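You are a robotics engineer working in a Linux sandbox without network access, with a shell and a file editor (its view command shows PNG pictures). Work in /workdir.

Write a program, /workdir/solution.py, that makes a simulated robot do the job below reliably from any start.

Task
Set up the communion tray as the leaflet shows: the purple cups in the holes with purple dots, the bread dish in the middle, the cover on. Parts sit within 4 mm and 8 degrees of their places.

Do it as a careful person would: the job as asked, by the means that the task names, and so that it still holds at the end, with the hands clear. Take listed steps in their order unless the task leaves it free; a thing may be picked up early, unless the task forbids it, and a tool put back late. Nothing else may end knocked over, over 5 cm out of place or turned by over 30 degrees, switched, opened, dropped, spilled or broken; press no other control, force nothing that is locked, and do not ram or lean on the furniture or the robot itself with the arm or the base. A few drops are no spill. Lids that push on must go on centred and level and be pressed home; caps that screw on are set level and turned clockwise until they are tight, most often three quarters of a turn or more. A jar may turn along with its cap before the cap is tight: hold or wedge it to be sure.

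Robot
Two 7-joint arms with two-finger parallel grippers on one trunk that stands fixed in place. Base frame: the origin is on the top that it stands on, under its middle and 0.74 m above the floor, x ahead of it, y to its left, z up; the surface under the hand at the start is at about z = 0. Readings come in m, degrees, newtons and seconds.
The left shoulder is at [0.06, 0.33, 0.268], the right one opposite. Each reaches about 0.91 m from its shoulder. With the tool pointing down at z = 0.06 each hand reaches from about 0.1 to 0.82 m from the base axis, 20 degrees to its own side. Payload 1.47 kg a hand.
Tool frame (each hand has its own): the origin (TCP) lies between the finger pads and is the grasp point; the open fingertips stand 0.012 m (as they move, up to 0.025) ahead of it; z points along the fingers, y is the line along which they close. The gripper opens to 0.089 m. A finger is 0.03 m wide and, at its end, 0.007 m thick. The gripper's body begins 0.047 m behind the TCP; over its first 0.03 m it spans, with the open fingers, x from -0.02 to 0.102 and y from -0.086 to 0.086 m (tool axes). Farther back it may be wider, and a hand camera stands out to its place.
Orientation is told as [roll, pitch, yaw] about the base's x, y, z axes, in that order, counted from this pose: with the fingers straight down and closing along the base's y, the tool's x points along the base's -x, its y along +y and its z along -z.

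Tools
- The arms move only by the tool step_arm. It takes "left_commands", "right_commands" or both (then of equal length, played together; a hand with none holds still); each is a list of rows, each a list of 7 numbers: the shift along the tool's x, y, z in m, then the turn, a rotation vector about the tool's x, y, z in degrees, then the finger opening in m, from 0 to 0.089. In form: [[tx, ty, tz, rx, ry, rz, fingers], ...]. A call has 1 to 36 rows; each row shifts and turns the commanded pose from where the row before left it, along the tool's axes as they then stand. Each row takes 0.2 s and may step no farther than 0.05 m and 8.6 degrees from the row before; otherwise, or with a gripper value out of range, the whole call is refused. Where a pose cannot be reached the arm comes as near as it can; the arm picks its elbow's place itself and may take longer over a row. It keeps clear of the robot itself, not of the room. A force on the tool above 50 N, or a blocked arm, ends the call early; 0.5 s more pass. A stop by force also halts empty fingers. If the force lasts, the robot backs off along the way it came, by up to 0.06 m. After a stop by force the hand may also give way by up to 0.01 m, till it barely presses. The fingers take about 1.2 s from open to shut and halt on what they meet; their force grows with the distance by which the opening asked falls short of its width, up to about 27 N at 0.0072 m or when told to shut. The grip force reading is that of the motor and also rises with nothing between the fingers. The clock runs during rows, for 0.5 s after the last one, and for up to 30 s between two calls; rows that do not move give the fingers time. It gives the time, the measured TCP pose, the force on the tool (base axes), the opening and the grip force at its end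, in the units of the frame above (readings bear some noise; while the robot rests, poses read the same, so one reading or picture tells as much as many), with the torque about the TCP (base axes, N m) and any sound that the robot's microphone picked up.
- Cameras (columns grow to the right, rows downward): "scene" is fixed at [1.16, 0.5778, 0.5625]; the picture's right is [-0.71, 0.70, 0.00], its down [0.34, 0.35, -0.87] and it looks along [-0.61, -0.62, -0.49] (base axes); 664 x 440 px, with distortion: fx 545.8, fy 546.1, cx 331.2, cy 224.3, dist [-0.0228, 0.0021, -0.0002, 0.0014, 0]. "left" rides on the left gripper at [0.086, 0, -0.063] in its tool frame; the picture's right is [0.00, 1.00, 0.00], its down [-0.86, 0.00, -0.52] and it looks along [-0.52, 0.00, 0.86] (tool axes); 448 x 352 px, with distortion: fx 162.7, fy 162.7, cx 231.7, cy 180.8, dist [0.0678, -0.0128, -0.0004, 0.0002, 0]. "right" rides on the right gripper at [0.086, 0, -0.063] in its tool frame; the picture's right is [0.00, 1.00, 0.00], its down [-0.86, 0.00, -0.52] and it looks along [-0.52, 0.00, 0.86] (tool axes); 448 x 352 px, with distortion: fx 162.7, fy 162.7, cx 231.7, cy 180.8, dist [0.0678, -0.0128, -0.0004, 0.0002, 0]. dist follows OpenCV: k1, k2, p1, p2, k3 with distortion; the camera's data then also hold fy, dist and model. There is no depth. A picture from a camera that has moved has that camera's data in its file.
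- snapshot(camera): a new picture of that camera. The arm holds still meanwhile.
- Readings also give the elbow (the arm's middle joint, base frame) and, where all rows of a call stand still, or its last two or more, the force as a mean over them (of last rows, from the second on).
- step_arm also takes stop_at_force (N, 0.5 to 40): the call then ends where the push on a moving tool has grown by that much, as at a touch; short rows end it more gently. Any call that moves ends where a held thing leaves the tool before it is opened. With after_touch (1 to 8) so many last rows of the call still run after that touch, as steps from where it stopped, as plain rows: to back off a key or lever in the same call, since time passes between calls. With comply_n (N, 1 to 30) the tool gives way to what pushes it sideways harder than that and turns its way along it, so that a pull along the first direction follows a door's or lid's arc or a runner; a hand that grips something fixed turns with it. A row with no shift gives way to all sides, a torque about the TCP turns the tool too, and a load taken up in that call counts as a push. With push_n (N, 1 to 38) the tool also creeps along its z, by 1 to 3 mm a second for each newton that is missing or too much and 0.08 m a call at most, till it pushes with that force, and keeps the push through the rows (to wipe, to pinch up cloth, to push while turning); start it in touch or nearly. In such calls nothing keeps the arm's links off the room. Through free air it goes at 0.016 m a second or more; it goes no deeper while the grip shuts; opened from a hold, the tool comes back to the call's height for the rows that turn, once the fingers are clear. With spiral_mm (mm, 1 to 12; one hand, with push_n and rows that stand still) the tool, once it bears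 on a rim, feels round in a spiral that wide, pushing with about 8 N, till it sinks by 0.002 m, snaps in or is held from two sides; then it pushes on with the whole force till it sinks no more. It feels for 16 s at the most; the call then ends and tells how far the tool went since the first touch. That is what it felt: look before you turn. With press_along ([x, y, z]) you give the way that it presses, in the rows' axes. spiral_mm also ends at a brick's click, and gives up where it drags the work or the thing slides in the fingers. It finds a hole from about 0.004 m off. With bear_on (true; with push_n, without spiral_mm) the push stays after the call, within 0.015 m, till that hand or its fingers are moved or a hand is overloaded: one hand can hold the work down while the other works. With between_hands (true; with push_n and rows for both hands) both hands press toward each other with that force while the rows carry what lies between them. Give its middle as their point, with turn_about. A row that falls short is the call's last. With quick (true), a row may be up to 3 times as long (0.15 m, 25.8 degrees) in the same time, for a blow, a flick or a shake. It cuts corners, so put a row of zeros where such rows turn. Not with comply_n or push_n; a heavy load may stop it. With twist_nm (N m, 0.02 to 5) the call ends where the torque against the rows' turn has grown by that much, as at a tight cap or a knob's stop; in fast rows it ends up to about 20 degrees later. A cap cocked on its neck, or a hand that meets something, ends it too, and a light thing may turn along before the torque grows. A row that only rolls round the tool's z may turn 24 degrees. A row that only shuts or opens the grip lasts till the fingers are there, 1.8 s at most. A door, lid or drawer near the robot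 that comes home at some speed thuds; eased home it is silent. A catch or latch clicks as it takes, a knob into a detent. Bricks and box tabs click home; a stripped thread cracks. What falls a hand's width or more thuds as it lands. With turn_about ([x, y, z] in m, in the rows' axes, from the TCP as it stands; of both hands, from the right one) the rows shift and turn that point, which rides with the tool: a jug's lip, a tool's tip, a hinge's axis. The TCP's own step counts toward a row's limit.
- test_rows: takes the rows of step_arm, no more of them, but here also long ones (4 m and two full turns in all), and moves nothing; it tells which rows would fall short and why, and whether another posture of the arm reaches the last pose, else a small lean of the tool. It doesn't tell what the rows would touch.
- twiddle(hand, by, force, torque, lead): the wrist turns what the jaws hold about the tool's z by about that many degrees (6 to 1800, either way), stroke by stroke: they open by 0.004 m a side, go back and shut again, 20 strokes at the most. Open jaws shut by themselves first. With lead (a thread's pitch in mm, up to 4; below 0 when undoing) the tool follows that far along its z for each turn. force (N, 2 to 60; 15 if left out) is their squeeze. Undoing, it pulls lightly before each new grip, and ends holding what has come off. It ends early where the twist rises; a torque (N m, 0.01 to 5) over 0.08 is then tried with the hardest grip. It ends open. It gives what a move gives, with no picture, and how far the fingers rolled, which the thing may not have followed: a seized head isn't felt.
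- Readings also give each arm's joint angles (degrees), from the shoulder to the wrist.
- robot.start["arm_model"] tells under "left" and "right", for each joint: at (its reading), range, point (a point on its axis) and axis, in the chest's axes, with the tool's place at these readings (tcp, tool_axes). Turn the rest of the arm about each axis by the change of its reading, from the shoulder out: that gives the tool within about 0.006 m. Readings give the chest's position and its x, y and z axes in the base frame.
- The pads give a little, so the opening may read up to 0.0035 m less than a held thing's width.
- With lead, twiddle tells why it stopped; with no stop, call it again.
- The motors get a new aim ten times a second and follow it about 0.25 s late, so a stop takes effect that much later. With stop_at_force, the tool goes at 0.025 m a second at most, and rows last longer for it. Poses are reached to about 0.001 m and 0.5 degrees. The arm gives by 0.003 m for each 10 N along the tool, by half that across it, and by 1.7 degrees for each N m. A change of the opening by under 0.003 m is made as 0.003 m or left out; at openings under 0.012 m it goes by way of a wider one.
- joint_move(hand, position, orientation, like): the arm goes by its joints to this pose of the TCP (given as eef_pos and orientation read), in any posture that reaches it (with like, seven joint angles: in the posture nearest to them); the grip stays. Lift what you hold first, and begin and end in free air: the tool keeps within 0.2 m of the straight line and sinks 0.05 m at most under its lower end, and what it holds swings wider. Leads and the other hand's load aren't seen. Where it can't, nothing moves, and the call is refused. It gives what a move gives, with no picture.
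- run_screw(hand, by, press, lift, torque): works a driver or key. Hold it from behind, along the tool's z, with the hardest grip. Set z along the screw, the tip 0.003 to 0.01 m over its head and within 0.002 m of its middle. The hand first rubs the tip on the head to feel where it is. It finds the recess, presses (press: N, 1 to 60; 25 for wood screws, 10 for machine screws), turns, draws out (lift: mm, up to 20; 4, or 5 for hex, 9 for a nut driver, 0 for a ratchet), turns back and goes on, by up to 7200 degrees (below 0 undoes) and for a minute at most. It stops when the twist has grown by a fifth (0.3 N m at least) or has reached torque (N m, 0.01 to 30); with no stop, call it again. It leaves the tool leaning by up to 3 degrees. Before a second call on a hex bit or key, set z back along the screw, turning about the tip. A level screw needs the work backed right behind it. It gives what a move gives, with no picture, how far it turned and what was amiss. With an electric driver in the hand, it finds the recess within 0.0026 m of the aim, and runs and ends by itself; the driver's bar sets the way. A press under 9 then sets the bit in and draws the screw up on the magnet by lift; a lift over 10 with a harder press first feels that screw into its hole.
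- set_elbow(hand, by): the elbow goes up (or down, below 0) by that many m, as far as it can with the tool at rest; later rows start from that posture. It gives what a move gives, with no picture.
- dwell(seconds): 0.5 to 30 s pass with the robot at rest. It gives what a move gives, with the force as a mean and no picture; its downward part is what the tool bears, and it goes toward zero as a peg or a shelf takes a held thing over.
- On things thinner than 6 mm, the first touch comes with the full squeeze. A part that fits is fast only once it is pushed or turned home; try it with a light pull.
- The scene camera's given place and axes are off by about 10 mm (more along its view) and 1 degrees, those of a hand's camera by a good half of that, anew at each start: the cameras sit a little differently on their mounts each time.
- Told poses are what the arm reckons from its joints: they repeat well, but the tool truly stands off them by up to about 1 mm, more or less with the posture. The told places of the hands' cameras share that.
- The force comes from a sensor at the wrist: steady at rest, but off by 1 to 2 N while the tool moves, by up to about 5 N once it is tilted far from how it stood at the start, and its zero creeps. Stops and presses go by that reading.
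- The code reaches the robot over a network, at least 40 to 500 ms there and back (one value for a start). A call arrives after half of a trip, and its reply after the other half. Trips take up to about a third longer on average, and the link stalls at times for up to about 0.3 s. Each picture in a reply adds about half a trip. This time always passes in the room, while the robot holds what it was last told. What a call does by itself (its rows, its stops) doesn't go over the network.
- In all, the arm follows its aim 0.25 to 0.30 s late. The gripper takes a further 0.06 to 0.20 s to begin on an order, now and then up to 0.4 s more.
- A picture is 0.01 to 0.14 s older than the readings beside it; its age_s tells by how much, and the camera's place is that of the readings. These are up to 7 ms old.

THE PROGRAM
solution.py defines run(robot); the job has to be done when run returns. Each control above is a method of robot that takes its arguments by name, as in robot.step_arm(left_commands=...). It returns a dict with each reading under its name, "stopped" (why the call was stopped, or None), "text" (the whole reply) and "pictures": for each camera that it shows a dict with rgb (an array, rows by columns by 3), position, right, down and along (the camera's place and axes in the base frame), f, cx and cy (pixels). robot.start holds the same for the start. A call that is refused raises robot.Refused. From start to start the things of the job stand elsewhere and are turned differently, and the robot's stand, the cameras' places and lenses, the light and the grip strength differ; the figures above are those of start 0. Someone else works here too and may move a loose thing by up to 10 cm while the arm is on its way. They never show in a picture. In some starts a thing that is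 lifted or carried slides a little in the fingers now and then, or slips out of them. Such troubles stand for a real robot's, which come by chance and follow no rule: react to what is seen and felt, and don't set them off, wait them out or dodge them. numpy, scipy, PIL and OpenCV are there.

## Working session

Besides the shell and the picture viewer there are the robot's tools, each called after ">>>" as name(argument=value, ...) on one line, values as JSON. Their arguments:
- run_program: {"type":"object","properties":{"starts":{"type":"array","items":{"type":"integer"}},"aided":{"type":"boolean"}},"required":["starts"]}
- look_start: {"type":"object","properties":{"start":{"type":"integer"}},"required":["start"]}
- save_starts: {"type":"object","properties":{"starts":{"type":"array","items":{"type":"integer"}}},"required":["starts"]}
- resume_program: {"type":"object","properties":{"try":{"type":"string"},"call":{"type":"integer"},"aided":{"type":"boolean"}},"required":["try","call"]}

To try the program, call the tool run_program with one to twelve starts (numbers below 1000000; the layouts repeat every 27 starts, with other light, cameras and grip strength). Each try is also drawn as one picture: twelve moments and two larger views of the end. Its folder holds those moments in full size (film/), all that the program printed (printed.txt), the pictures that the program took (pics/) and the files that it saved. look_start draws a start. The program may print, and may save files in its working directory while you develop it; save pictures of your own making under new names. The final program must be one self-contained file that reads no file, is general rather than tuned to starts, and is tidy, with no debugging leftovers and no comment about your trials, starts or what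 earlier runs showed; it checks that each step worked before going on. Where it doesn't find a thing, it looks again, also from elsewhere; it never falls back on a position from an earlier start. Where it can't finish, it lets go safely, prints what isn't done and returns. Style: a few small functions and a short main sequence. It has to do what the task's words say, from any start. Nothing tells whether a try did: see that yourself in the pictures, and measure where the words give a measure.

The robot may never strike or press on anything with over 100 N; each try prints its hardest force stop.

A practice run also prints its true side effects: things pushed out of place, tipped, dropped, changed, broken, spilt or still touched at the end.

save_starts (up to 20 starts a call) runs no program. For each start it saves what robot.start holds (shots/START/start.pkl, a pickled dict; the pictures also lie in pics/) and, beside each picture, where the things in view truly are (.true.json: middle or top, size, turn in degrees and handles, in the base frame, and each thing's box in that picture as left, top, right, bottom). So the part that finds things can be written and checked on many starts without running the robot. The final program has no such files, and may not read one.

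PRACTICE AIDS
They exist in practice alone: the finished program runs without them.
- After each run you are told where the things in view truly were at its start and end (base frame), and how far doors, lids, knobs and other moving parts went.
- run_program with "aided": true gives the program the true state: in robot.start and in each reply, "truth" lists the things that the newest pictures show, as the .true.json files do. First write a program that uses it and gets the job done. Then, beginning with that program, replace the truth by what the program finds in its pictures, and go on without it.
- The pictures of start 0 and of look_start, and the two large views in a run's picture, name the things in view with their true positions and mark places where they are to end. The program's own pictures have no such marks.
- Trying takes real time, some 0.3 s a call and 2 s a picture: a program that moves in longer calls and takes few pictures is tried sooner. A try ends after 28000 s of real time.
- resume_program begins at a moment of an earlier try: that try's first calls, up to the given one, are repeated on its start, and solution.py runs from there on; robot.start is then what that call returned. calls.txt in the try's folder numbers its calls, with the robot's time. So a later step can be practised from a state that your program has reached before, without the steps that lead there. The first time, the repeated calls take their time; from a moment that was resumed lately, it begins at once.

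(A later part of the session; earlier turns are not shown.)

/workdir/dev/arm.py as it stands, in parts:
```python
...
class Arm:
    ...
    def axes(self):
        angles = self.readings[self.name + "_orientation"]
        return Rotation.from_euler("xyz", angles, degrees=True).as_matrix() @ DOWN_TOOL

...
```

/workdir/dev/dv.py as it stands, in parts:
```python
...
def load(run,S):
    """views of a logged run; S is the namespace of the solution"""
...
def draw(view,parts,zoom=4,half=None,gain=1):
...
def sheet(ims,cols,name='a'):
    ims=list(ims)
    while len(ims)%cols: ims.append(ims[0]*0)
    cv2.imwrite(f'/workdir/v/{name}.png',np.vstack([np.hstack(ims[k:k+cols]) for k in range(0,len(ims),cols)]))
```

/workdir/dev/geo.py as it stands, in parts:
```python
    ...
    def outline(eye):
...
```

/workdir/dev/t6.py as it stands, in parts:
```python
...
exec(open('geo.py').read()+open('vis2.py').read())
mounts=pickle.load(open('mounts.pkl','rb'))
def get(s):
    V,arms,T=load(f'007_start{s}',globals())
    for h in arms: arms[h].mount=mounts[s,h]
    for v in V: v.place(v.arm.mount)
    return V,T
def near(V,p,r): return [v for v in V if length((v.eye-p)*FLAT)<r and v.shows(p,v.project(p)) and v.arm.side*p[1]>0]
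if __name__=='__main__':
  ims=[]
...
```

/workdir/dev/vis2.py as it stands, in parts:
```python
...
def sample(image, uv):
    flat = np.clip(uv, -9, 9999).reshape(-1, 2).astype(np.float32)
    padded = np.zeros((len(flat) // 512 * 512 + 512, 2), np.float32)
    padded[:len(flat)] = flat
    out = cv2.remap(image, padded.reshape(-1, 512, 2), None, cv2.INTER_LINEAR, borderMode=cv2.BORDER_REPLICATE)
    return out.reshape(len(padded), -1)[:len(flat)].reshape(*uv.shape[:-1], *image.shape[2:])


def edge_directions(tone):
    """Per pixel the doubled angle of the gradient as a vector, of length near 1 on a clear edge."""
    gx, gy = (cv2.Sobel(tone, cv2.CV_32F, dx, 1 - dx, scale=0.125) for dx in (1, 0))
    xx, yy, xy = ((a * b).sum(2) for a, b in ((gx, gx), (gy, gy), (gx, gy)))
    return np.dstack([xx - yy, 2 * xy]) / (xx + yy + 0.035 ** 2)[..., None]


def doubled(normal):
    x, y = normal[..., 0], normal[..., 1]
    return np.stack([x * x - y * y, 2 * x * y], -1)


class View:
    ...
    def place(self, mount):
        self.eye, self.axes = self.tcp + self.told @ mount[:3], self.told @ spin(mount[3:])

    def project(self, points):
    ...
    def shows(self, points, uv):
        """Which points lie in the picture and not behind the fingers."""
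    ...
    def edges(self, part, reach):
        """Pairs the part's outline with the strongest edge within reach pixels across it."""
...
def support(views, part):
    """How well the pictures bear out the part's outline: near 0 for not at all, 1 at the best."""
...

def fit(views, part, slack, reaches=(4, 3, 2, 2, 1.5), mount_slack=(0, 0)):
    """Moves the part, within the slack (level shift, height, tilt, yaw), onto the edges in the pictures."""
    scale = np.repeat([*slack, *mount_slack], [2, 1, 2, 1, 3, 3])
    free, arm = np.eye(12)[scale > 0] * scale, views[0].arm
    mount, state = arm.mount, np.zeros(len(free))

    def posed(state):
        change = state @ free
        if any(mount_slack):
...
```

View /workdir/v/a.png

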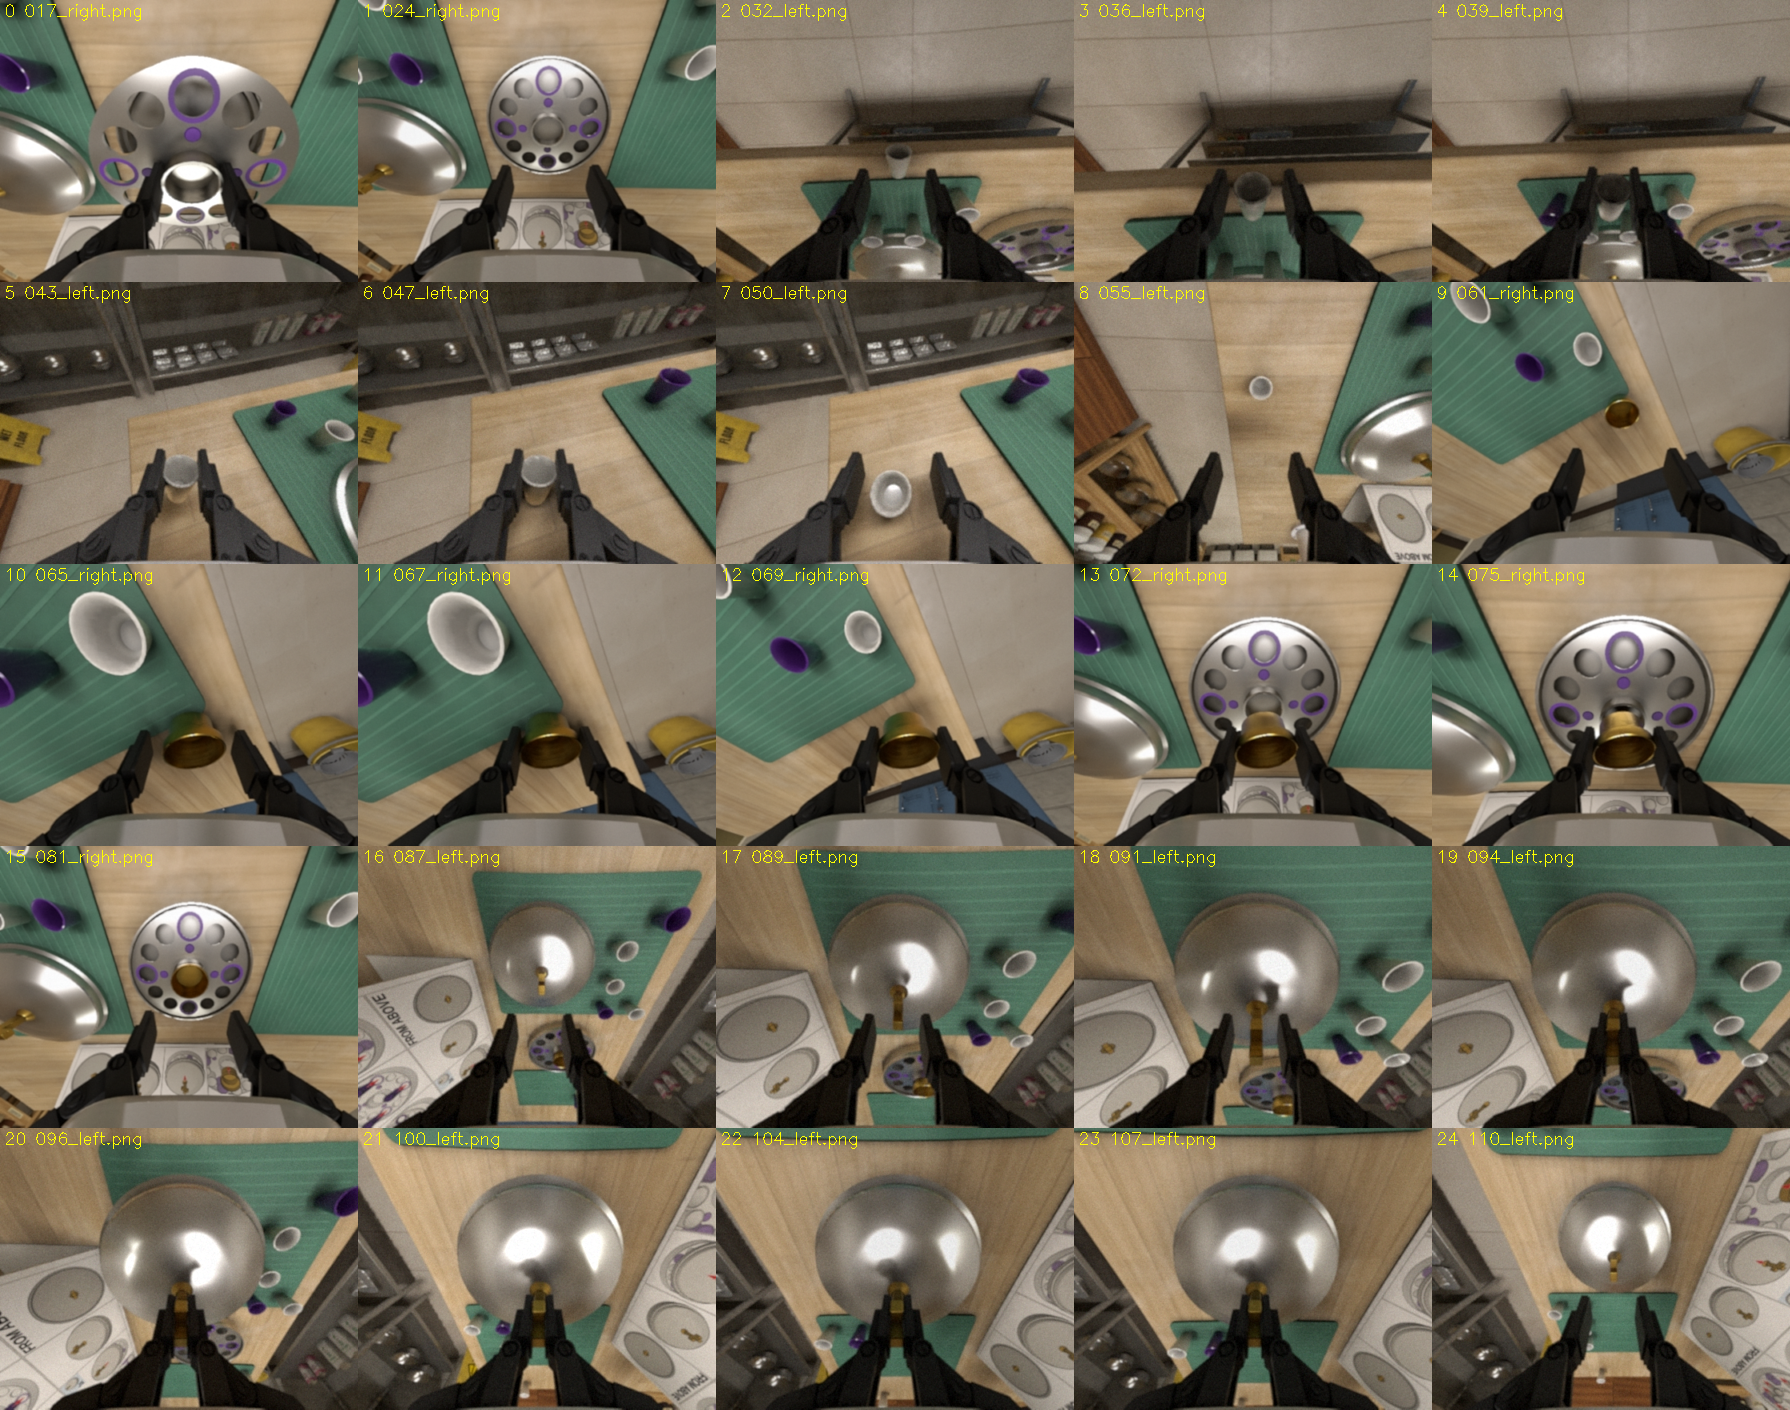

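```bash
cd /workdir/dev && cat > s1_geo.py <<'E'
"""Sets up the communion tray: insert, purple cups, white cups, bread dish, cover.

Things are found by matching their outlines to the edges in the pictures of the hands' cameras.
Lengths are in metres and angles in degrees.
"""
import itertools
from dataclasses import dataclass, replace

import cv2
import numpy as np
from scipy import ndimage
from scipy.spatial.transform import Rotation

UP = np.array([0.0, 0.0, 1.0])
FLAT = np.array([1.0, 1.0, 0.0])
LEVEL = np.eye(3)
DOWN_TOOL = np.diag([-1.0, 1.0, -1.0])


# ---------------------------------------------------------------- geometry

def length(v):
    return np.linalg.norm(v, axis=-1)


def apart(a, b):
    return length((a - b) * FLAT)


def unit(v):
    return v / np.maximum(length(v), 1e-12)[..., None]


def heading(degrees):
    a = np.radians(degrees)
    return np.stack([np.cos(a), np.sin(a), 0 * a], -1)


def bearing(v):
    return np.degrees(np.arctan2(v[1], v[0]))


def spin(turn):
    return Rotation.from_rotvec(turn, degrees=True).as_matrix()


def swing(axis):
    """Rotation vector of the shortest turn that takes the vertical to this axis."""
    across = np.cross(UP, axis)
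    return unit(across + [1e-9, 0, 0]) * np.degrees(np.arctan2(length(across), axis[2]))


def tool_axes(yaw, lean=(0, 0, 0)):
    return spin(lean) @ spin(UP * yaw) @ DOWN_TOOL


def at_height(point, z):
    return np.array([point[0], point[1], z])


# ---------------------------------------------------------------- the parts

def circle(radius, height, count, centre=(0, 0)):
    """Points and tangents of a level circle, as an array of count by 2 by 3."""
    angles = np.arange(count) * 360 / count
    return np.stack([at_height(centre, height) + radius * heading(angles), heading(angles + 90)], 1)


def segment(start, end, count):
    points = np.linspace(start, end, count + 2)[1:-1]
    return np.stack([points, 0 * points + unit(np.subtract(end, start))], 1)


def seen_through(mouth, eye, ring):
    """The part of a ring inside a vessel that shows through its mouth."""
    points = ring[:, 0]
    crossing = points - (eye - points) * points[:, 2:] / (eye[2] - points[:, 2:])
    return ring[(length(crossing) < mouth) & (eye[2] > 0)]


def cone_outline(foot, rim, height, eye):
    limit = rim + (rim - foot) / height * eye[2]
    rings = (circle(rim, 0, 40), eye[2] > 0), (circle(foot, -height, 24), eye[2] < -height)
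    lines = [ring[(unit(ring[:, 0] * FLAT) @ eye > limit) | end_on] for ring, end_on in rings]
    if length(eye * FLAT) > abs(limit):
        for half in np.array([1, -1]) * np.degrees(np.arccos(limit / length(eye * FLAT))):
            out = heading(bearing(eye) + half)
            lines.append(segment(foot * out - height * UP, rim * out, 12))
    return lines


def cup_outline(eye):
    return cone_outline(0.0105, 0.0155, 0.038, eye)


def dish_outline(eye):
    return cone_outline(0.0235, 0.0268, 0.032, eye) + [seen_through(0.025, eye, circle(0.022, -0.03, 32))]


def tray_outline(eye):
    inner = [seen_through(0.093, eye, circle(0.088, depth, 50)) for depth in (-0.01, -0.025)]
    return [circle(0.097, 0, 100), circle(0.0938, 0, 50)] + inner


def insert_outline(eye):
    plain = [circle(0.0138, 0, 20, HOLES[hole]) for hole in WHITE_HOLES]
    rings = [circle(0.018, 0, 28, HOLES[hole]) for hole in PURPLE_HOLES]
    dots = [circle(0.0069, 0, 12, 0.6 * HOLES[hole]) for hole in PURPLE_HOLES]
    return [circle(0.0925, 0, 72)] + plain + rings + dots


def cover_outline(eye):
    skirt, foot = circle(0.1022, -0.0845, 120), circle(0.1022, -0.094, 120)
    outside = unit(skirt[:, 0] * FLAT) @ eye - 0.1022
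    lines = [foot[outside > 0], skirt[(outside <= 0) & (-outside < eye[2] + 0.0845)]]
    for x, y in itertools.product((1, -1), (0.0046, -0.0046)):
        lines += [segment([0.005 * x, y, -0.004], [0.018 * x, y, -0.004], 7),
                  segment([0, y, 0.01], [0.0046 * x, y, 0.01], 2),
                  segment([0.018 * x, 0, -0.004], [0.018 * x, y, -0.004], 2)]
    return lines


@dataclass(frozen=True)
class Kind:
    """A kind of part. Its frame has z along its axis and the origin where the fingers pinch it."""
    name: str
    outline: object     # the lines that an eye at a given place sees
    foot: float         # depth of the foot under the origin
    discs: tuple        # (height, radius) of discs that enclose it
    width: float = 0    # gap of the fingers that hold it
    hold: float = 0     # height of the TCP over the origin when it is held
    seat: float = 0     # height of the origin over the table when it sits in its place


HOLES = 0.07 * heading(30.0 * np.arange(12))
PURPLE_HOLES = [0, 3, 6, 9]
WHITE_HOLES = [hole for hole in range(12) if hole not in PURPLE_HOLES]
MAT = 0.006

TRAY = Kind("tray", tray_outline, 0.028, ((0, 0.098),))
INSERT = Kind("insert", insert_outline, 0.003, ((0, 0.093), (0.016, 0.028)), 0.054, 0.023, 0.021)
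CUP = Kind("cup", cup_outline, 0.038, ((0, 0.016), (-0.016, 0.014), (-0.032, 0.012)), 0.03, 0.011, 0.042)
DISH = Kind("bread dish", dish_outline, 0.032, ((0, 0.028), (-0.032, 0.024)), 0.054, 0.008, 0.053)
COVER = Kind("cover", cover_outline, 0.094, ((0.01, 0.019), (-0.038, 0.07), (-0.052, 0.09), (-0.066, 0.103)),
             0.0095, 0, 0.115)


@dataclass(eq=False)
class Part:
    kind: Kind
    pos: np.ndarray
    axes: np.ndarray
    purple: bool = False

    def moved(self, shift, turn=(0, 0, 0)):
        return replace(self, pos=self.pos + shift, axes=spin(turn) @ self.axes)

    def point(self, local):
        return self.pos + local @ self.axes.T

    def lines(self, eye):
        return np.vstack(self.kind.outline((eye - self.pos) @ self.axes))

    @property
    def axis(self):
        return self.axes[:, 2]

    @property
    def tilt(self):
        return length(swing(self.axis))

    @property
    def middle(self):
        return self.pos - self.axis * self.kind.foot / 2


def resting(kind, ground, yaw=0):
    return Part(kind, UP * (ground + kind.foot), spin(UP * yaw))


def lying_cup(ground, yaw):
    return Part(CUP, UP * (ground + 0.0145), spin(85 * heading(yaw + 90)))
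E
python3 - <<'E'
s=open('/workdir/dev/vis2.py').read()
s=s[:s.index('def fit(')]
s+='''def fit(views, part, slack, reaches=(4, 3, 2, 2, 1.5), frame=LEVEL, mount_slack=(0,) * 6):
    """Moves the part onto the edges in the pictures. The slack is the likely shift and turn in the frame's axes."""
    scale = np.r_[slack, mount_slack]
    free, arm = np.diag(scale)[scale > 0], views[0].arm
    mount, state = arm.mount, np.zeros(len(free))

    def posed(state):
        change = state @ free
        if any(mount_slack):
            arm.mount = mount + change[6:]
            for view in views:
                view.place(arm.mount)
        return part.moved(frame @ change[:3], frame @ change[3:6])

    def misses(state):
        now = posed(state)
        return np.concatenate([((view.project(now.point(points)) - uv) * normal).sum(1)
                               for view, (points, uv, normal, _) in zip(views, pairs)])

    for reach in reaches:
        now = posed(state)
        pairs = [view.edges(now, reach) for view in views]
        miss, trust = misses(state), np.concatenate([pair[3] for pair in pairs])
        slopes = np.column_stack([misses(state + step) - miss for step in 0.01 * np.eye(len(free))]) / 0.01
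        step = 0 * state
        for softness in (reach, reach / 2, reach / 3):
            weighted = slopes.T * trust / (1 + ((miss + slopes @ step) / softness) ** 2)
            step = -np.linalg.solve(weighted @ slopes + np.eye(len(free)), weighted @ miss + state)
        state = state + step
    return posed(state)


def leeway(shift, height, tilt, yaw=0):
    return shift, shift, height, tilt, tilt, yaw


def facing(views, part, count=4):
    """The views that show the part most nearly from above."""
    showing = [view for view in views if view.shows(part.middle, view.project(part.middle))]
    return sorted(showing, key=lambda view: apart(view.eye, part.middle))[:count] or views[:1]


def hue_of(views, part):
    """Red and blue against green, as logarithms, around the part's origin."""
    points = part.point(np.vstack([circle(0.007, height, 8)[:, 0] for height in (0, -0.006, -0.012)]))
    return np.median(np.vstack([sample(view.hue, view.project(points)) for view in views]), 0)


# ---------------------------------------------------------------- searching

CELL = 0.0015


class Map:
    """The pictures of one hand, laid over each other on level planes above the table."""

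    def __init__(self, views):
        eyes = np.array([view.eye for view in views])
        low, high = np.maximum(eyes.min(0) - 0.22, [0.28, -0.7, 0]), np.minimum(eyes.max(0) + 0.22, [0.84, 0.7, 1])
        self.grid = np.dstack(np.mgrid[low[0]:high[0]:CELL, low[1]:high[1]:CELL, 0:1][..., 0])
        self.views, self.fields = views, {}

    def blend(self, height, picture_of):
        total, count, points = 0, 0.1, self.grid + height * UP
        for view in self.views:
            uv = view.project(points)
            weight = (view.shows(points, uv) * unit(view.eye - points)[..., 2] ** 4)[..., None]
            total, count = total + weight * picture_of(view, uv), count + weight
        return (total / count).astype(np.float32)

    def match(self, guess):
        """How well the guess's outline, seen from above, suits the edges at each place."""
        lines = guess.lines(10 * UP)
        points, tangents = guess.point(lines[:, 0]), lines[:, 1] @ guess.axes.T
        height = round(np.median(points[:, 2]), 3)
        if height not in self.fields:
            self.fields[height] = self.blend(height, lambda view, uv: edge_directions(sample(view.tone, uv)))
        near = np.abs(points[:, 2] - height) < 0.017
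        cells = np.round(points[near, :2] / CELL).astype(int)
        half = np.abs(cells).max() + 2
        stencil = np.zeros((2 * half + 1, 2 * half + 1, 2), np.float32)
        np.add.at(stencil, tuple((cells + half).T), doubled(tangents[near, :2] * [1, -1]))
        stencil = cv2.GaussianBlur(stencil, (0, 0), 0.8) / length(stencil).sum()
        return sum(cv2.filter2D(self.fields[height][..., i], -1, stencil[..., i], borderType=cv2.BORDER_CONSTANT)
                   for i in (0, 1))

    def spot(self, guesses, count):
        """The guesses, put at the places where they suit best."""
        scores = np.array([self.match(guess) for guess in guesses])
        best = scores.max(0)
        peaks = np.argwhere((best == ndimage.maximum_filter(best, 9)) & (best > 0.1))
        peaks = sorted(map(tuple, peaks), key=lambda peak: -best[peak])[:count]
        return [guesses[scores[:, i, j].argmax()].moved(self.grid[i, j]) for i, j in peaks]

    def ranked(self, parts, slack):
        """The parts fitted to the pictures, each with its support, the best first."""
        fitted = [fit(facing(self.views, part), part, slack) for part in parts]
        return sorted(((support(facing(self.views, part), part), part) for part in fitted), key=lambda pair: -pair[0])
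'''
open('/workdir/dev/s2_vis.py','w').write(s)
E
cat > t9.py <<'E'
from dv import *
import time
exec(open('s1_geo.py').read()+open('s2_vis.py').read())
mounts=pickle.load(open('mounts.pkl','rb'))
def get(s,cal=True):
    V,arms,T=load(f'007_start{s}',globals())
    if cal:
        for h in arms: arms[h].mount=mounts[s,h]
        for v in V: v.place(v.arm.mount)
    return V,T
def rep(T,vs,res,n):
    for sc,p in res[:n]:
        o=min(T,key=lambda o:apart(np.array(o['centre']),p.middle)); d=p.middle-o['centre']
        print(f"   {p.kind.name:10s} {sc:.2f} {p.middle.round(3)} tilt {p.tilt:.0f} yaw {bearing(p.axes[:,0]):.0f} hue {hue_of(facing(vs,p),p).round(2)}", f"  = {o['name']} {(d*1000).round(1)} t{o['tilt']} y{o['yaw']}" if length(d*FLAT)<.012 else '')
if __name__=='__main__':
  for s in map(int,sys.argv[1:]):
    V,T=get(s,False); t=time.time()
    M=Map([V[1]]); c=M.spot([resting(INSERT,z,y) for z in (-.01,0,.01,.02) for y in range(0,90,6)],4); print(s,'uncal',time.time()-t); rep(T,M.views,M.ranked(c,leeway(.01,.01,1,5)),3)
    V,T=get(s)
    for vs in (V[0:6],V[15:21]):
        t=time.time(); M=Map(vs); print(s,vs[0].arm.name)
        rep(T,vs,M.ranked(M.spot([resting(CUP,.003)],14),leeway(.003,.004,4)),9)
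        rep(T,vs,M.ranked(M.spot([lying_cup(.002,y) for y in range(0,360,15)],20),leeway(.004,.003,4,10)),5)
        rep(T,vs,M.ranked(M.spot([resting(DISH,.003)],5),leeway(.004,.004,10)),2)
        rep(T,vs,M.ranked(M.spot([resting(TRAY,0)],3),leeway(.004,.002,1)),2)
        rep(T,vs,M.ranked([p.moved(0,UP*y) for p in M.spot([resting(COVER,.006)],2) for y in range(0,180,20)],leeway(.004,.003,2,10)),3)
        print(time.time()-t)
E
python3 t9.py 13 19
```

```text
13 uncal 0.44774937629699707
   insert     0.83 [ 0.436 -0.324  0.012] tilt 0 yaw 79 hue [ 0.11 -0.16]   = cup insert [ 2.5  3.3 -3.1] t0 y80.0
   insert     0.22 [ 0.537 -0.226 -0.008] tilt 0 yaw 59 hue [-0.27 -0.23] 
   insert     0.22 [ 0.572 -0.3    0.011] tilt 0 yaw 29 hue [-0.24 -0.22] 
13 right
   cup        0.75 [ 0.657 -0.335  0.025] tilt 2 yaw -0 hue [ 0.09 -0.13]   = communion cup [-1.6  1.4  0.5] t0 y-28.0
   cup        0.73 [ 0.599 -0.331  0.023] tilt 3 yaw -0 hue [0.79 1.03]   = communion cup [-2.5  0.1 -1.7] t0 y90.0
   cup        0.70 [ 0.601 -0.265  0.026] tilt 3 yaw 0 hue [ 0.09 -0.13]   = communion cup [-0.5  0.4  0.9] t0 y90.0
   cup        0.65 [ 0.602 -0.197  0.026] tilt 4 yaw -0 hue [ 0.09 -0.12]   = communion cup [0.5 0.8 1. ] t0 y90.0
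   cup        0.47 [ 0.513 -0.318  0.02 ] tilt 6 yaw -0 hue [-0.23 -0.21] 
   cup        0.45 [ 0.679 -0.459  0.02 ] tilt 1 yaw 0 hue [ 0.33 -0.93]   = bread dish [8.3 3.5 4.1] t0 y-6.0
   cup        0.33 [ 0.682 -0.413  0.024] tilt 7 yaw -0 hue [-0.17 -0.25] 
   cup        0.27 [ 0.373 -0.327  0.022] tilt 3 yaw 0 hue [-0.08 -0.23] 
   cup        0.25 [ 0.302 -0.108  0.026] tilt 3 yaw 0 hue [ 0.1  -0.15] 
   cup        0.77 [ 0.733 -0.217  0.012] tilt 82 yaw -0 hue [0.62 0.8 ]   = communion cup [-0.2 -0.3 -0.5] t85 y-79.0
   cup        0.61 [ 0.726 -0.401  0.012] tilt 84 yaw 55 hue [ 0.07 -0.09]   = communion cup [-2.9  0.6 -0.3] t85 y64.0
   cup        0.54 [ 0.732 -0.219  0.014] tilt 87 yaw 3 hue [0.42 0.45]   = communion cup [-0.7 -2.4  2.4] t85 y-79.0
   cup        0.48 [ 0.727 -0.402  0.014] tilt 84 yaw 60 hue [ 0.07 -0.11]   = communion cup [-2.4  0.5  1.7] t85 y64.0
   cup        0.39 [ 0.714 -0.194  0.012] tilt 85 yaw 1 hue [ 0.18 -0.29] 
   bread dish 0.78 [ 0.67  -0.462  0.017] tilt 1 yaw 0 hue [ 0.34 -0.95]   = bread dish [-1.1  0.7  0.7] t0 y-6.0
   bread dish 0.41 [ 0.433 -0.325  0.017] tilt 3 yaw 0 hue [ 0.11 -0.16]   = cup insert [-0.9  2.3  2.5] t0 y80.0
   tray       0.51 [ 0.468 -0.027  0.013] tilt 1 yaw 0 hue [ 0.11 -0.15] 
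   tray       0.37 [ 0.438 -0.325  0.012] tilt 0 yaw 0 hue [ 0.11 -0.16]   = cup insert [ 4.4  1.6 -3. ] t0 y80.0
   cover      0.63 [ 0.468 -0.011  0.049] tilt 2 yaw 35 hue [ 0.12 -0.16]   = communion tray [ 1.1 -2.  34.8] t0 y90.0
   cover      0.63 [ 0.467 -0.011  0.049] tilt 1 yaw 26 hue [ 0.12 -0.16]   = communion tray [ 0.1 -1.6 35.1] t0 y90.0
   cover      0.60 [ 0.468 -0.011  0.051] tilt 1 yaw 53 hue [ 0.12 -0.16]   = communion tray [ 0.7 -2.2 37. ] t0 y90.0
1.3119568824768066
13 left
   cup        0.82 [0.616 0.163 0.025] tilt 3 yaw 0 hue [0.64 0.88]   = communion cup [ 1.7 -0.8  0.4] t0 y96.0
   cup        0.73 [0.609 0.231 0.027] tilt 2 yaw 0 hue [ 0.07 -0.12]   = communion cup [0.5 0.7 1.9] t0 y96.0
   cup        0.73 [0.676 0.201 0.027] tilt 3 yaw -0 hue [ 0.07 -0.11]   = communion cup [1.4 0.6 2.2] t0 y-68.0
   cup        0.70 [0.6   0.329 0.024] tilt 3 yaw -0 hue [ 0.08 -0.11]   = communion cup [ 1.5  1.2 -0.8] t0 y-48.0
   cup        0.67 [0.681 0.361 0.024] tilt 3 yaw 0 hue [ 0.07 -0.11]   = communion cup [-0.3  1.1 -0.7] t0 y176.0
   cup        0.33 [0.698 0.163 0.023] tilt 3 yaw -0 hue [-0.25 -0.21] 
   cup        0.27 [0.719 0.311 0.019] tilt 1 yaw 0 hue [ 0.2  -0.23] 
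   cup        0.26 [0.719 0.342 0.026] tilt 2 yaw -0 hue [ 0.19 -0.2 ] 
   cup        0.23 [0.312 0.169 0.021] tilt 5 yaw 0 hue [ 0.08 -0.12] 
   cup        0.77 [0.723 0.328 0.014] tilt 85 yaw -48 hue [0.59 0.78]   = communion cup [2.1 0.3 0.6] t84 y100.0
   cup        0.54 [0.717 0.299 0.014] tilt 87 yaw 1 hue [ 0.17 -0.25] 
   cup        0.51 [0.716 0.297 0.012] tilt 85 yaw 5 hue [ 0.18 -0.28] 
   cup        0.47 [0.723 0.329 0.014] tilt 86 yaw -66 hue [0.46 0.6 ]   = communion cup [2.  0.9 0.9] t84 y100.0
   cup        0.44 [0.692 0.153 0.018] tilt 93 yaw -94 hue [-0.25 -0.21] 
   bread dish 0.34 [0.682 0.194 0.019] tilt 2 yaw 0 hue [ 0.06 -0.11]   = communion cup [ 7.2 -6.1 -5.9] t0 y-68.0
   bread dish 0.31 [0.681 0.207 0.017] tilt 4 yaw 0 hue [ 0.01 -0.12]   = communion cup [ 5.5  7.2 -8.2] t0 y-68.0
   tray       0.57 [0.47  0.01  0.015] tilt 0 yaw -0 hue [ 0.09 -0.14] 
   tray       0.46 [0.444 0.284 0.013] tilt 1 yaw 0 hue [ 0.12 -0.16]   = tray cover [  2.8  -0.1 -44.9] t0 y5.0
   cover      0.69 [0.443 0.284 0.055] tilt 0 yaw 5 hue [ 0.28 -0.77]   = tray cover [ 2.  -0.1 -2.8] t0 y5.0
   cover      0.68 [0.443 0.284 0.055] tilt 1 yaw 5 hue [ 0.28 -0.77]   = tray cover [ 1.5 -0.2 -2.8] t0 y5.0
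   cover      0.62 [ 0.468 -0.007  0.053] tilt 1 yaw 131 hue [ 0.15 -0.24]   = communion tray [ 1.3  2.  38.5] t0 y90.0
1.331615924835205
19 uncal 0.4133148193359375
   insert     0.82 [ 0.422 -0.389 -0.005] tilt 1 yaw 84 hue [ 0.04 -0.11]   = cup insert [  1.5  -2.2 -19.6] t0 y-96.0
   insert     0.19 [ 0.452 -0.455 -0.008] tilt 0 yaw 54 hue [ 0.13 -0.24] 
   insert     0.18 [ 0.502 -0.321  0.003] tilt 0 yaw 30 hue [-0.35 -0.2 ] 
19 right
   cup        0.75 [ 0.567 -0.338  0.025] tilt 1 yaw 0 hue [0.67 1.02]   = communion cup [-2.5  1.1 -0.1] t0 y9.0
   cup        0.68 [ 0.663 -0.198  0.025] tilt 6 yaw -0 hue [ 0.02 -0.1 ]   = communion cup [-2.  -0.3 -0. ] t0 y90.0
   cup        0.68 [ 0.505 -0.23   0.023] tilt 8 yaw -0 hue [0.67 0.98]   = communion cup [-1.5  3.  -2.1] t0 y-180.0
   cup        0.61 [ 0.6   -0.197  0.027] tilt 4 yaw -0 hue [ 0.02 -0.09]   = communion cup [-0.7  1.1  1.6] t0 y90.0
   cup        0.60 [ 0.599 -0.264  0.024] tilt 1 yaw -0 hue [ 0.02 -0.1 ]   = communion cup [-2.   1.1 -0.7] t0 y90.0
   cup        0.37 [ 0.626 -0.442  0.022] tilt 4 yaw -0 hue [ 0.33 -1.14]   = bread dish [-9.6  4.4  1.7] t11 y-167.0
   cup        0.31 [ 0.501 -0.365  0.025] tilt 4 yaw -0 hue [-0.15 -0.15] 
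   cup        0.30 [ 0.448 -0.449  0.025] tilt 5 yaw 0 hue [ 0.12 -0.19] 
   cup        0.28 [ 0.429 -0.392  0.022] tilt 6 yaw -0 hue [ 0.04 -0.12]   = cup insert [ 8.4 -5.2  7.3] t0 y-96.0
   cup        0.49 [ 0.675 -0.244  0.016] tilt 97 yaw 180 hue [-0.32 -0.21] 
   cup        0.48 [ 0.676 -0.233  0.017] tilt 98 yaw -180 hue [-0.31 -0.2 ] 
   cup        0.43 [ 0.675 -0.406  0.015] tilt 96 yaw -178 hue [-0.31 -0.22] 
   cup        0.42 [ 0.492 -0.393  0.015] tilt 92 yaw -179 hue [0.01 0.04] 
   cup        0.40 [ 0.597 -0.458  0.013] tilt 87 yaw 18 hue [ 0.05 -0.11]   = communion cup [-2.4  1.6  0. ] t82 y32.0
   bread dish 0.70 [ 0.634 -0.447  0.017] tilt 10 yaw -0 hue [ 0.3  -1.06]   = bread dish [-1.9 -0.9 -2.7] t11 y-167.0
   bread dish 0.35 [ 0.67  -0.202  0.02 ] tilt 7 yaw 0 hue [-0.06 -0.15]   = communion cup [ 5.4 -4.5 -5.2] t0 y90.0
   tray       0.59 [ 0.544 -0.041  0.012] tilt 1 yaw 0 hue [ 0.04 -0.11]   = communion tray [-2.1 -8.7 -1.7] t0 y79.0
   tray       0.32 [ 0.428 -0.381  0.011] tilt 1 yaw -0 hue [ 0.04 -0.12]   = cup insert [ 6.7  5.5 -3.5] t0 y-96.0
   cover      0.73 [ 0.542 -0.02   0.05 ] tilt 2 yaw -1 hue [ 0.06 -0.17] 
   cover      0.72 [ 0.543 -0.02   0.049] tilt 1 yaw 22 hue [ 0.06 -0.17] 
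   cover      0.69 [ 0.543 -0.02   0.048] tilt 1 yaw 40 hue [ 0.05 -0.17] 
1.317917823791504
19 left
   cup        0.78 [0.664 0.27  0.023] tilt 2 yaw 0 hue [0.77 1.12]   = communion cup [-0.9 -0.5 -2.3] t0 y90.0
   cup        0.76 [0.664 0.205 0.024] tilt 5 yaw -0 hue [ 0.04 -0.07]   = communion cup [-1.5 -0.4 -1.3] t0 y90.0
   cup        0.76 [0.671 0.351 0.023] tilt 3 yaw 0 hue [0.75 1.11]   = communion cup [-0.1 -0.1 -2. ] t0 y122.0
   cup        0.73 [0.61  0.227 0.024] tilt 2 yaw 0 hue [ 0.04 -0.07]   = communion cup [-0.6  0.4 -0.7] t0 y165.0
   cup        0.73 [0.591 0.148 0.023] tilt 4 yaw -0 hue [ 0.04 -0.07]   = communion cup [-0.7 -0.7 -1.8] t0 y-124.0
   cup        0.71 [0.604 0.312 0.024] tilt 4 yaw 0 hue [ 0.04 -0.07]   = communion cup [-0.1  0.2 -0.8] t0 y153.0
   cup        0.34 [0.684 0.133 0.023] tilt 2 yaw -0 hue [-0.29 -0.17] 
   cup        0.29 [0.376 0.271 0.02 ] tilt 6 yaw 0 hue [ 0.11 -0.17] 
   cup        0.26 [0.537 0.104 0.022] tilt 3 yaw 0 hue [ 0.15 -0.26] 
   cup        0.56 [0.677 0.317 0.019] tilt 99 yaw -179 hue [-0.28 -0.18] 
   cup        0.54 [0.666 0.357 0.014] tilt 98 yaw 1 hue [0.3  0.37]   = communion cup [ -5.    5.7 -11. ] t0 y122.0
   cup        0.49 [0.677 0.342 0.02 ] tilt 98 yaw -179 hue [-0.23 -0.17]   = communion cup [ 5.9 -9.1 -5.2] t0 y122.0
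   cup        0.48 [0.676 0.148 0.015] tilt 99 yaw 180 hue [-0.32 -0.19] 
   cup        0.48 [0.677 0.303 0.019] tilt 99 yaw -180 hue [-0.29 -0.18] 
   bread dish 0.38 [0.671 0.336 0.018] tilt 3 yaw 0 hue [-0.07  0.16] 
   bread dish 0.33 [0.674 0.273 0.02 ] tilt 4 yaw -0 hue [0.26 0.53]   = communion cup [ 8.6  2.1 -4.8] t0 y90.0
   tray       0.52 [ 0.547 -0.016  0.015] tilt 2 yaw 0 hue [ 0.06 -0.09] 
   tray       0.47 [0.44  0.233 0.012] tilt 2 yaw -0 hue [ 0.1  -0.14]   = tray cover [  0.1  -0.  -46. ] t0 y-175.0
   cover      0.71 [0.439 0.233 0.051] tilt 0 yaw 2 hue [ 0.21 -0.65]   = tray cover [-0.7 -0.1 -6.8] t0 y-175.0
   cover      0.70 [0.439 0.233 0.051] tilt 0 yaw 7 hue [ 0.22 -0.63]   = tray cover [-0.7  0.2 -6.8] t0 y-175.0
   cover      0.59 [0.439 0.233 0.051] tilt 0 yaw 168 hue [ 0.21 -0.65]   = tray cover [-0.8  0.2 -6.7] t0 y-175.0
1.3206229209899902
```

```bash
cd /workdir/dev && cat > t10.py <<'E'
from t9 import *
import t9
ims=[]
rng=np.random.default_rng(0)
for s in (0,4,19):
    V,T=get(s)
    o=[o for o in T if o['name']=='communion tray'][0]
    for sel in ([13],[14],[13,14],[24]):
        vs=[V[i] for i in sel]; M=Map(vs)
        print(s,sel); rep(T,vs,M.ranked(M.spot([resting(TRAY,0)],2),leeway(.004,.001,0)),2)
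    p=resting(TRAY,0).moved(at_height(o['centre'],0))
    ims+=[draw(V[i],[fit([V[i]],p,leeway(.001,0,0))],3)[:660,200:1150] for i in (13,14)]
sheet(ims,2)
E
python3 t10.py
```

```text
0 [13]
   tray       0.76 [ 0.52  -0.026  0.015] tilt 0 yaw 0 hue [-0.  0.]   = communion tray [ 0.2 -0.6  0.6] t0 y172.0
   tray       0.45 [ 0.527 -0.044  0.015] tilt 0 yaw 0 hue [-0. -0.] 
0 [14]
   tray       0.78 [ 0.52  -0.025  0.014] tilt 0 yaw 0 hue [ 0.01 -0.  ]   = communion tray [ 0.2 -0.4  0.4] t0 y172.0
   tray       0.19 [ 0.556 -0.049  0.014] tilt 0 yaw 0 hue [-0.  0.] 
0 [13, 14]
   tray       0.77 [ 0.52  -0.026  0.015] tilt 0 yaw 0 hue [0. 0.]   = communion tray [ 0.2 -0.6  0.6] t0 y172.0
   tray       0.28 [ 0.559 -0.007  0.015] tilt 0 yaw 0 hue [-0.  0.] 
0 [24]
   tray       0.77 [ 0.521 -0.025  0.013] tilt 0 yaw 0 hue [ 0.04 -0.04]   = communion tray [ 0.5  0.  -0.8] t0 y172.0
   tray       0.38 [ 0.528 -0.045  0.015] tilt 0 yaw 0 hue [ 0.04 -0.03] 
4 [13]
   tray       0.74 [ 0.515 -0.027  0.014] tilt 0 yaw 0 hue [ 0.02 -0.  ]   = communion tray [1.7 0.6 0.3] t0 y81.0
   tray       0.51 [ 0.524 -0.026  0.014] tilt 0 yaw 0 hue [ 0.02 -0.  ]   = communion tray [11.   1.6 -0.2] t0 y81.0
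4 [14]
   tray       0.81 [ 0.515 -0.027  0.014] tilt 0 yaw 0 hue [ 0.02 -0.01]   = communion tray [ 1.5  0.8 -0.4] t0 y81.0
   tray       0.39 [ 0.517 -0.049  0.014] tilt 0 yaw 0 hue [ 0.03 -0.02] 
4 [13, 14]
   tray       0.78 [ 0.514 -0.027  0.014] tilt 0 yaw 0 hue [ 0.02 -0.  ]   = communion tray [ 1.4  0.6 -0.1] t0 y81.0
   tray       0.17 [ 0.555 -0.048  0.013] tilt 0 yaw 0 hue [ 0.02 -0.  ] 
4 [24]
   tray       0.82 [ 0.514 -0.029  0.014] tilt 0 yaw 0 hue [-0.11  0.04]   = communion tray [ 0.8 -0.7 -0.1] t0 y81.0
   tray       0.15 [0.423 0.008 0.014] tilt 0 yaw 0 hue [-0.06 -0.05] 
19 [13]
   tray       0.74 [ 0.545 -0.032  0.014] tilt 0 yaw 0 hue [-0.02 -0.02]   = communion tray [-1.3 -0.5  0.4] t0 y79.0
   tray       0.39 [ 0.594 -0.028  0.014] tilt 0 yaw 0 hue [-0.03 -0.02] 
19 [14]
   tray       0.77 [ 0.545 -0.032  0.014] tilt 0 yaw 0 hue [-0. -0.]   = communion tray [-1.2 -0.   0.5] t0 y79.0
   tray       0.40 [ 0.541 -0.051  0.015] tilt 0 yaw 0 hue [ 0.01 -0.06] 
19 [13, 14]
   tray       0.76 [ 0.545 -0.032  0.015] tilt 0 yaw 0 hue [-0.01 -0.01]   = communion tray [-1.2 -0.4  0.5] t0 y79.0
   tray       0.17 [ 0.612 -0.05   0.014] tilt 0 yaw 0 hue [ 0. -0.] 
19 [24]
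   tray       0.83 [ 0.546 -0.032  0.012] tilt 0 yaw 0 hue [ 0.03 -0.04]   = communion tray [ 0.1 -0.5 -1.5] t0 y79.0
   tray       0.42 [ 0.557 -0.05   0.014] tilt 0 yaw 0 hue [ 0.02 -0.03] 
```

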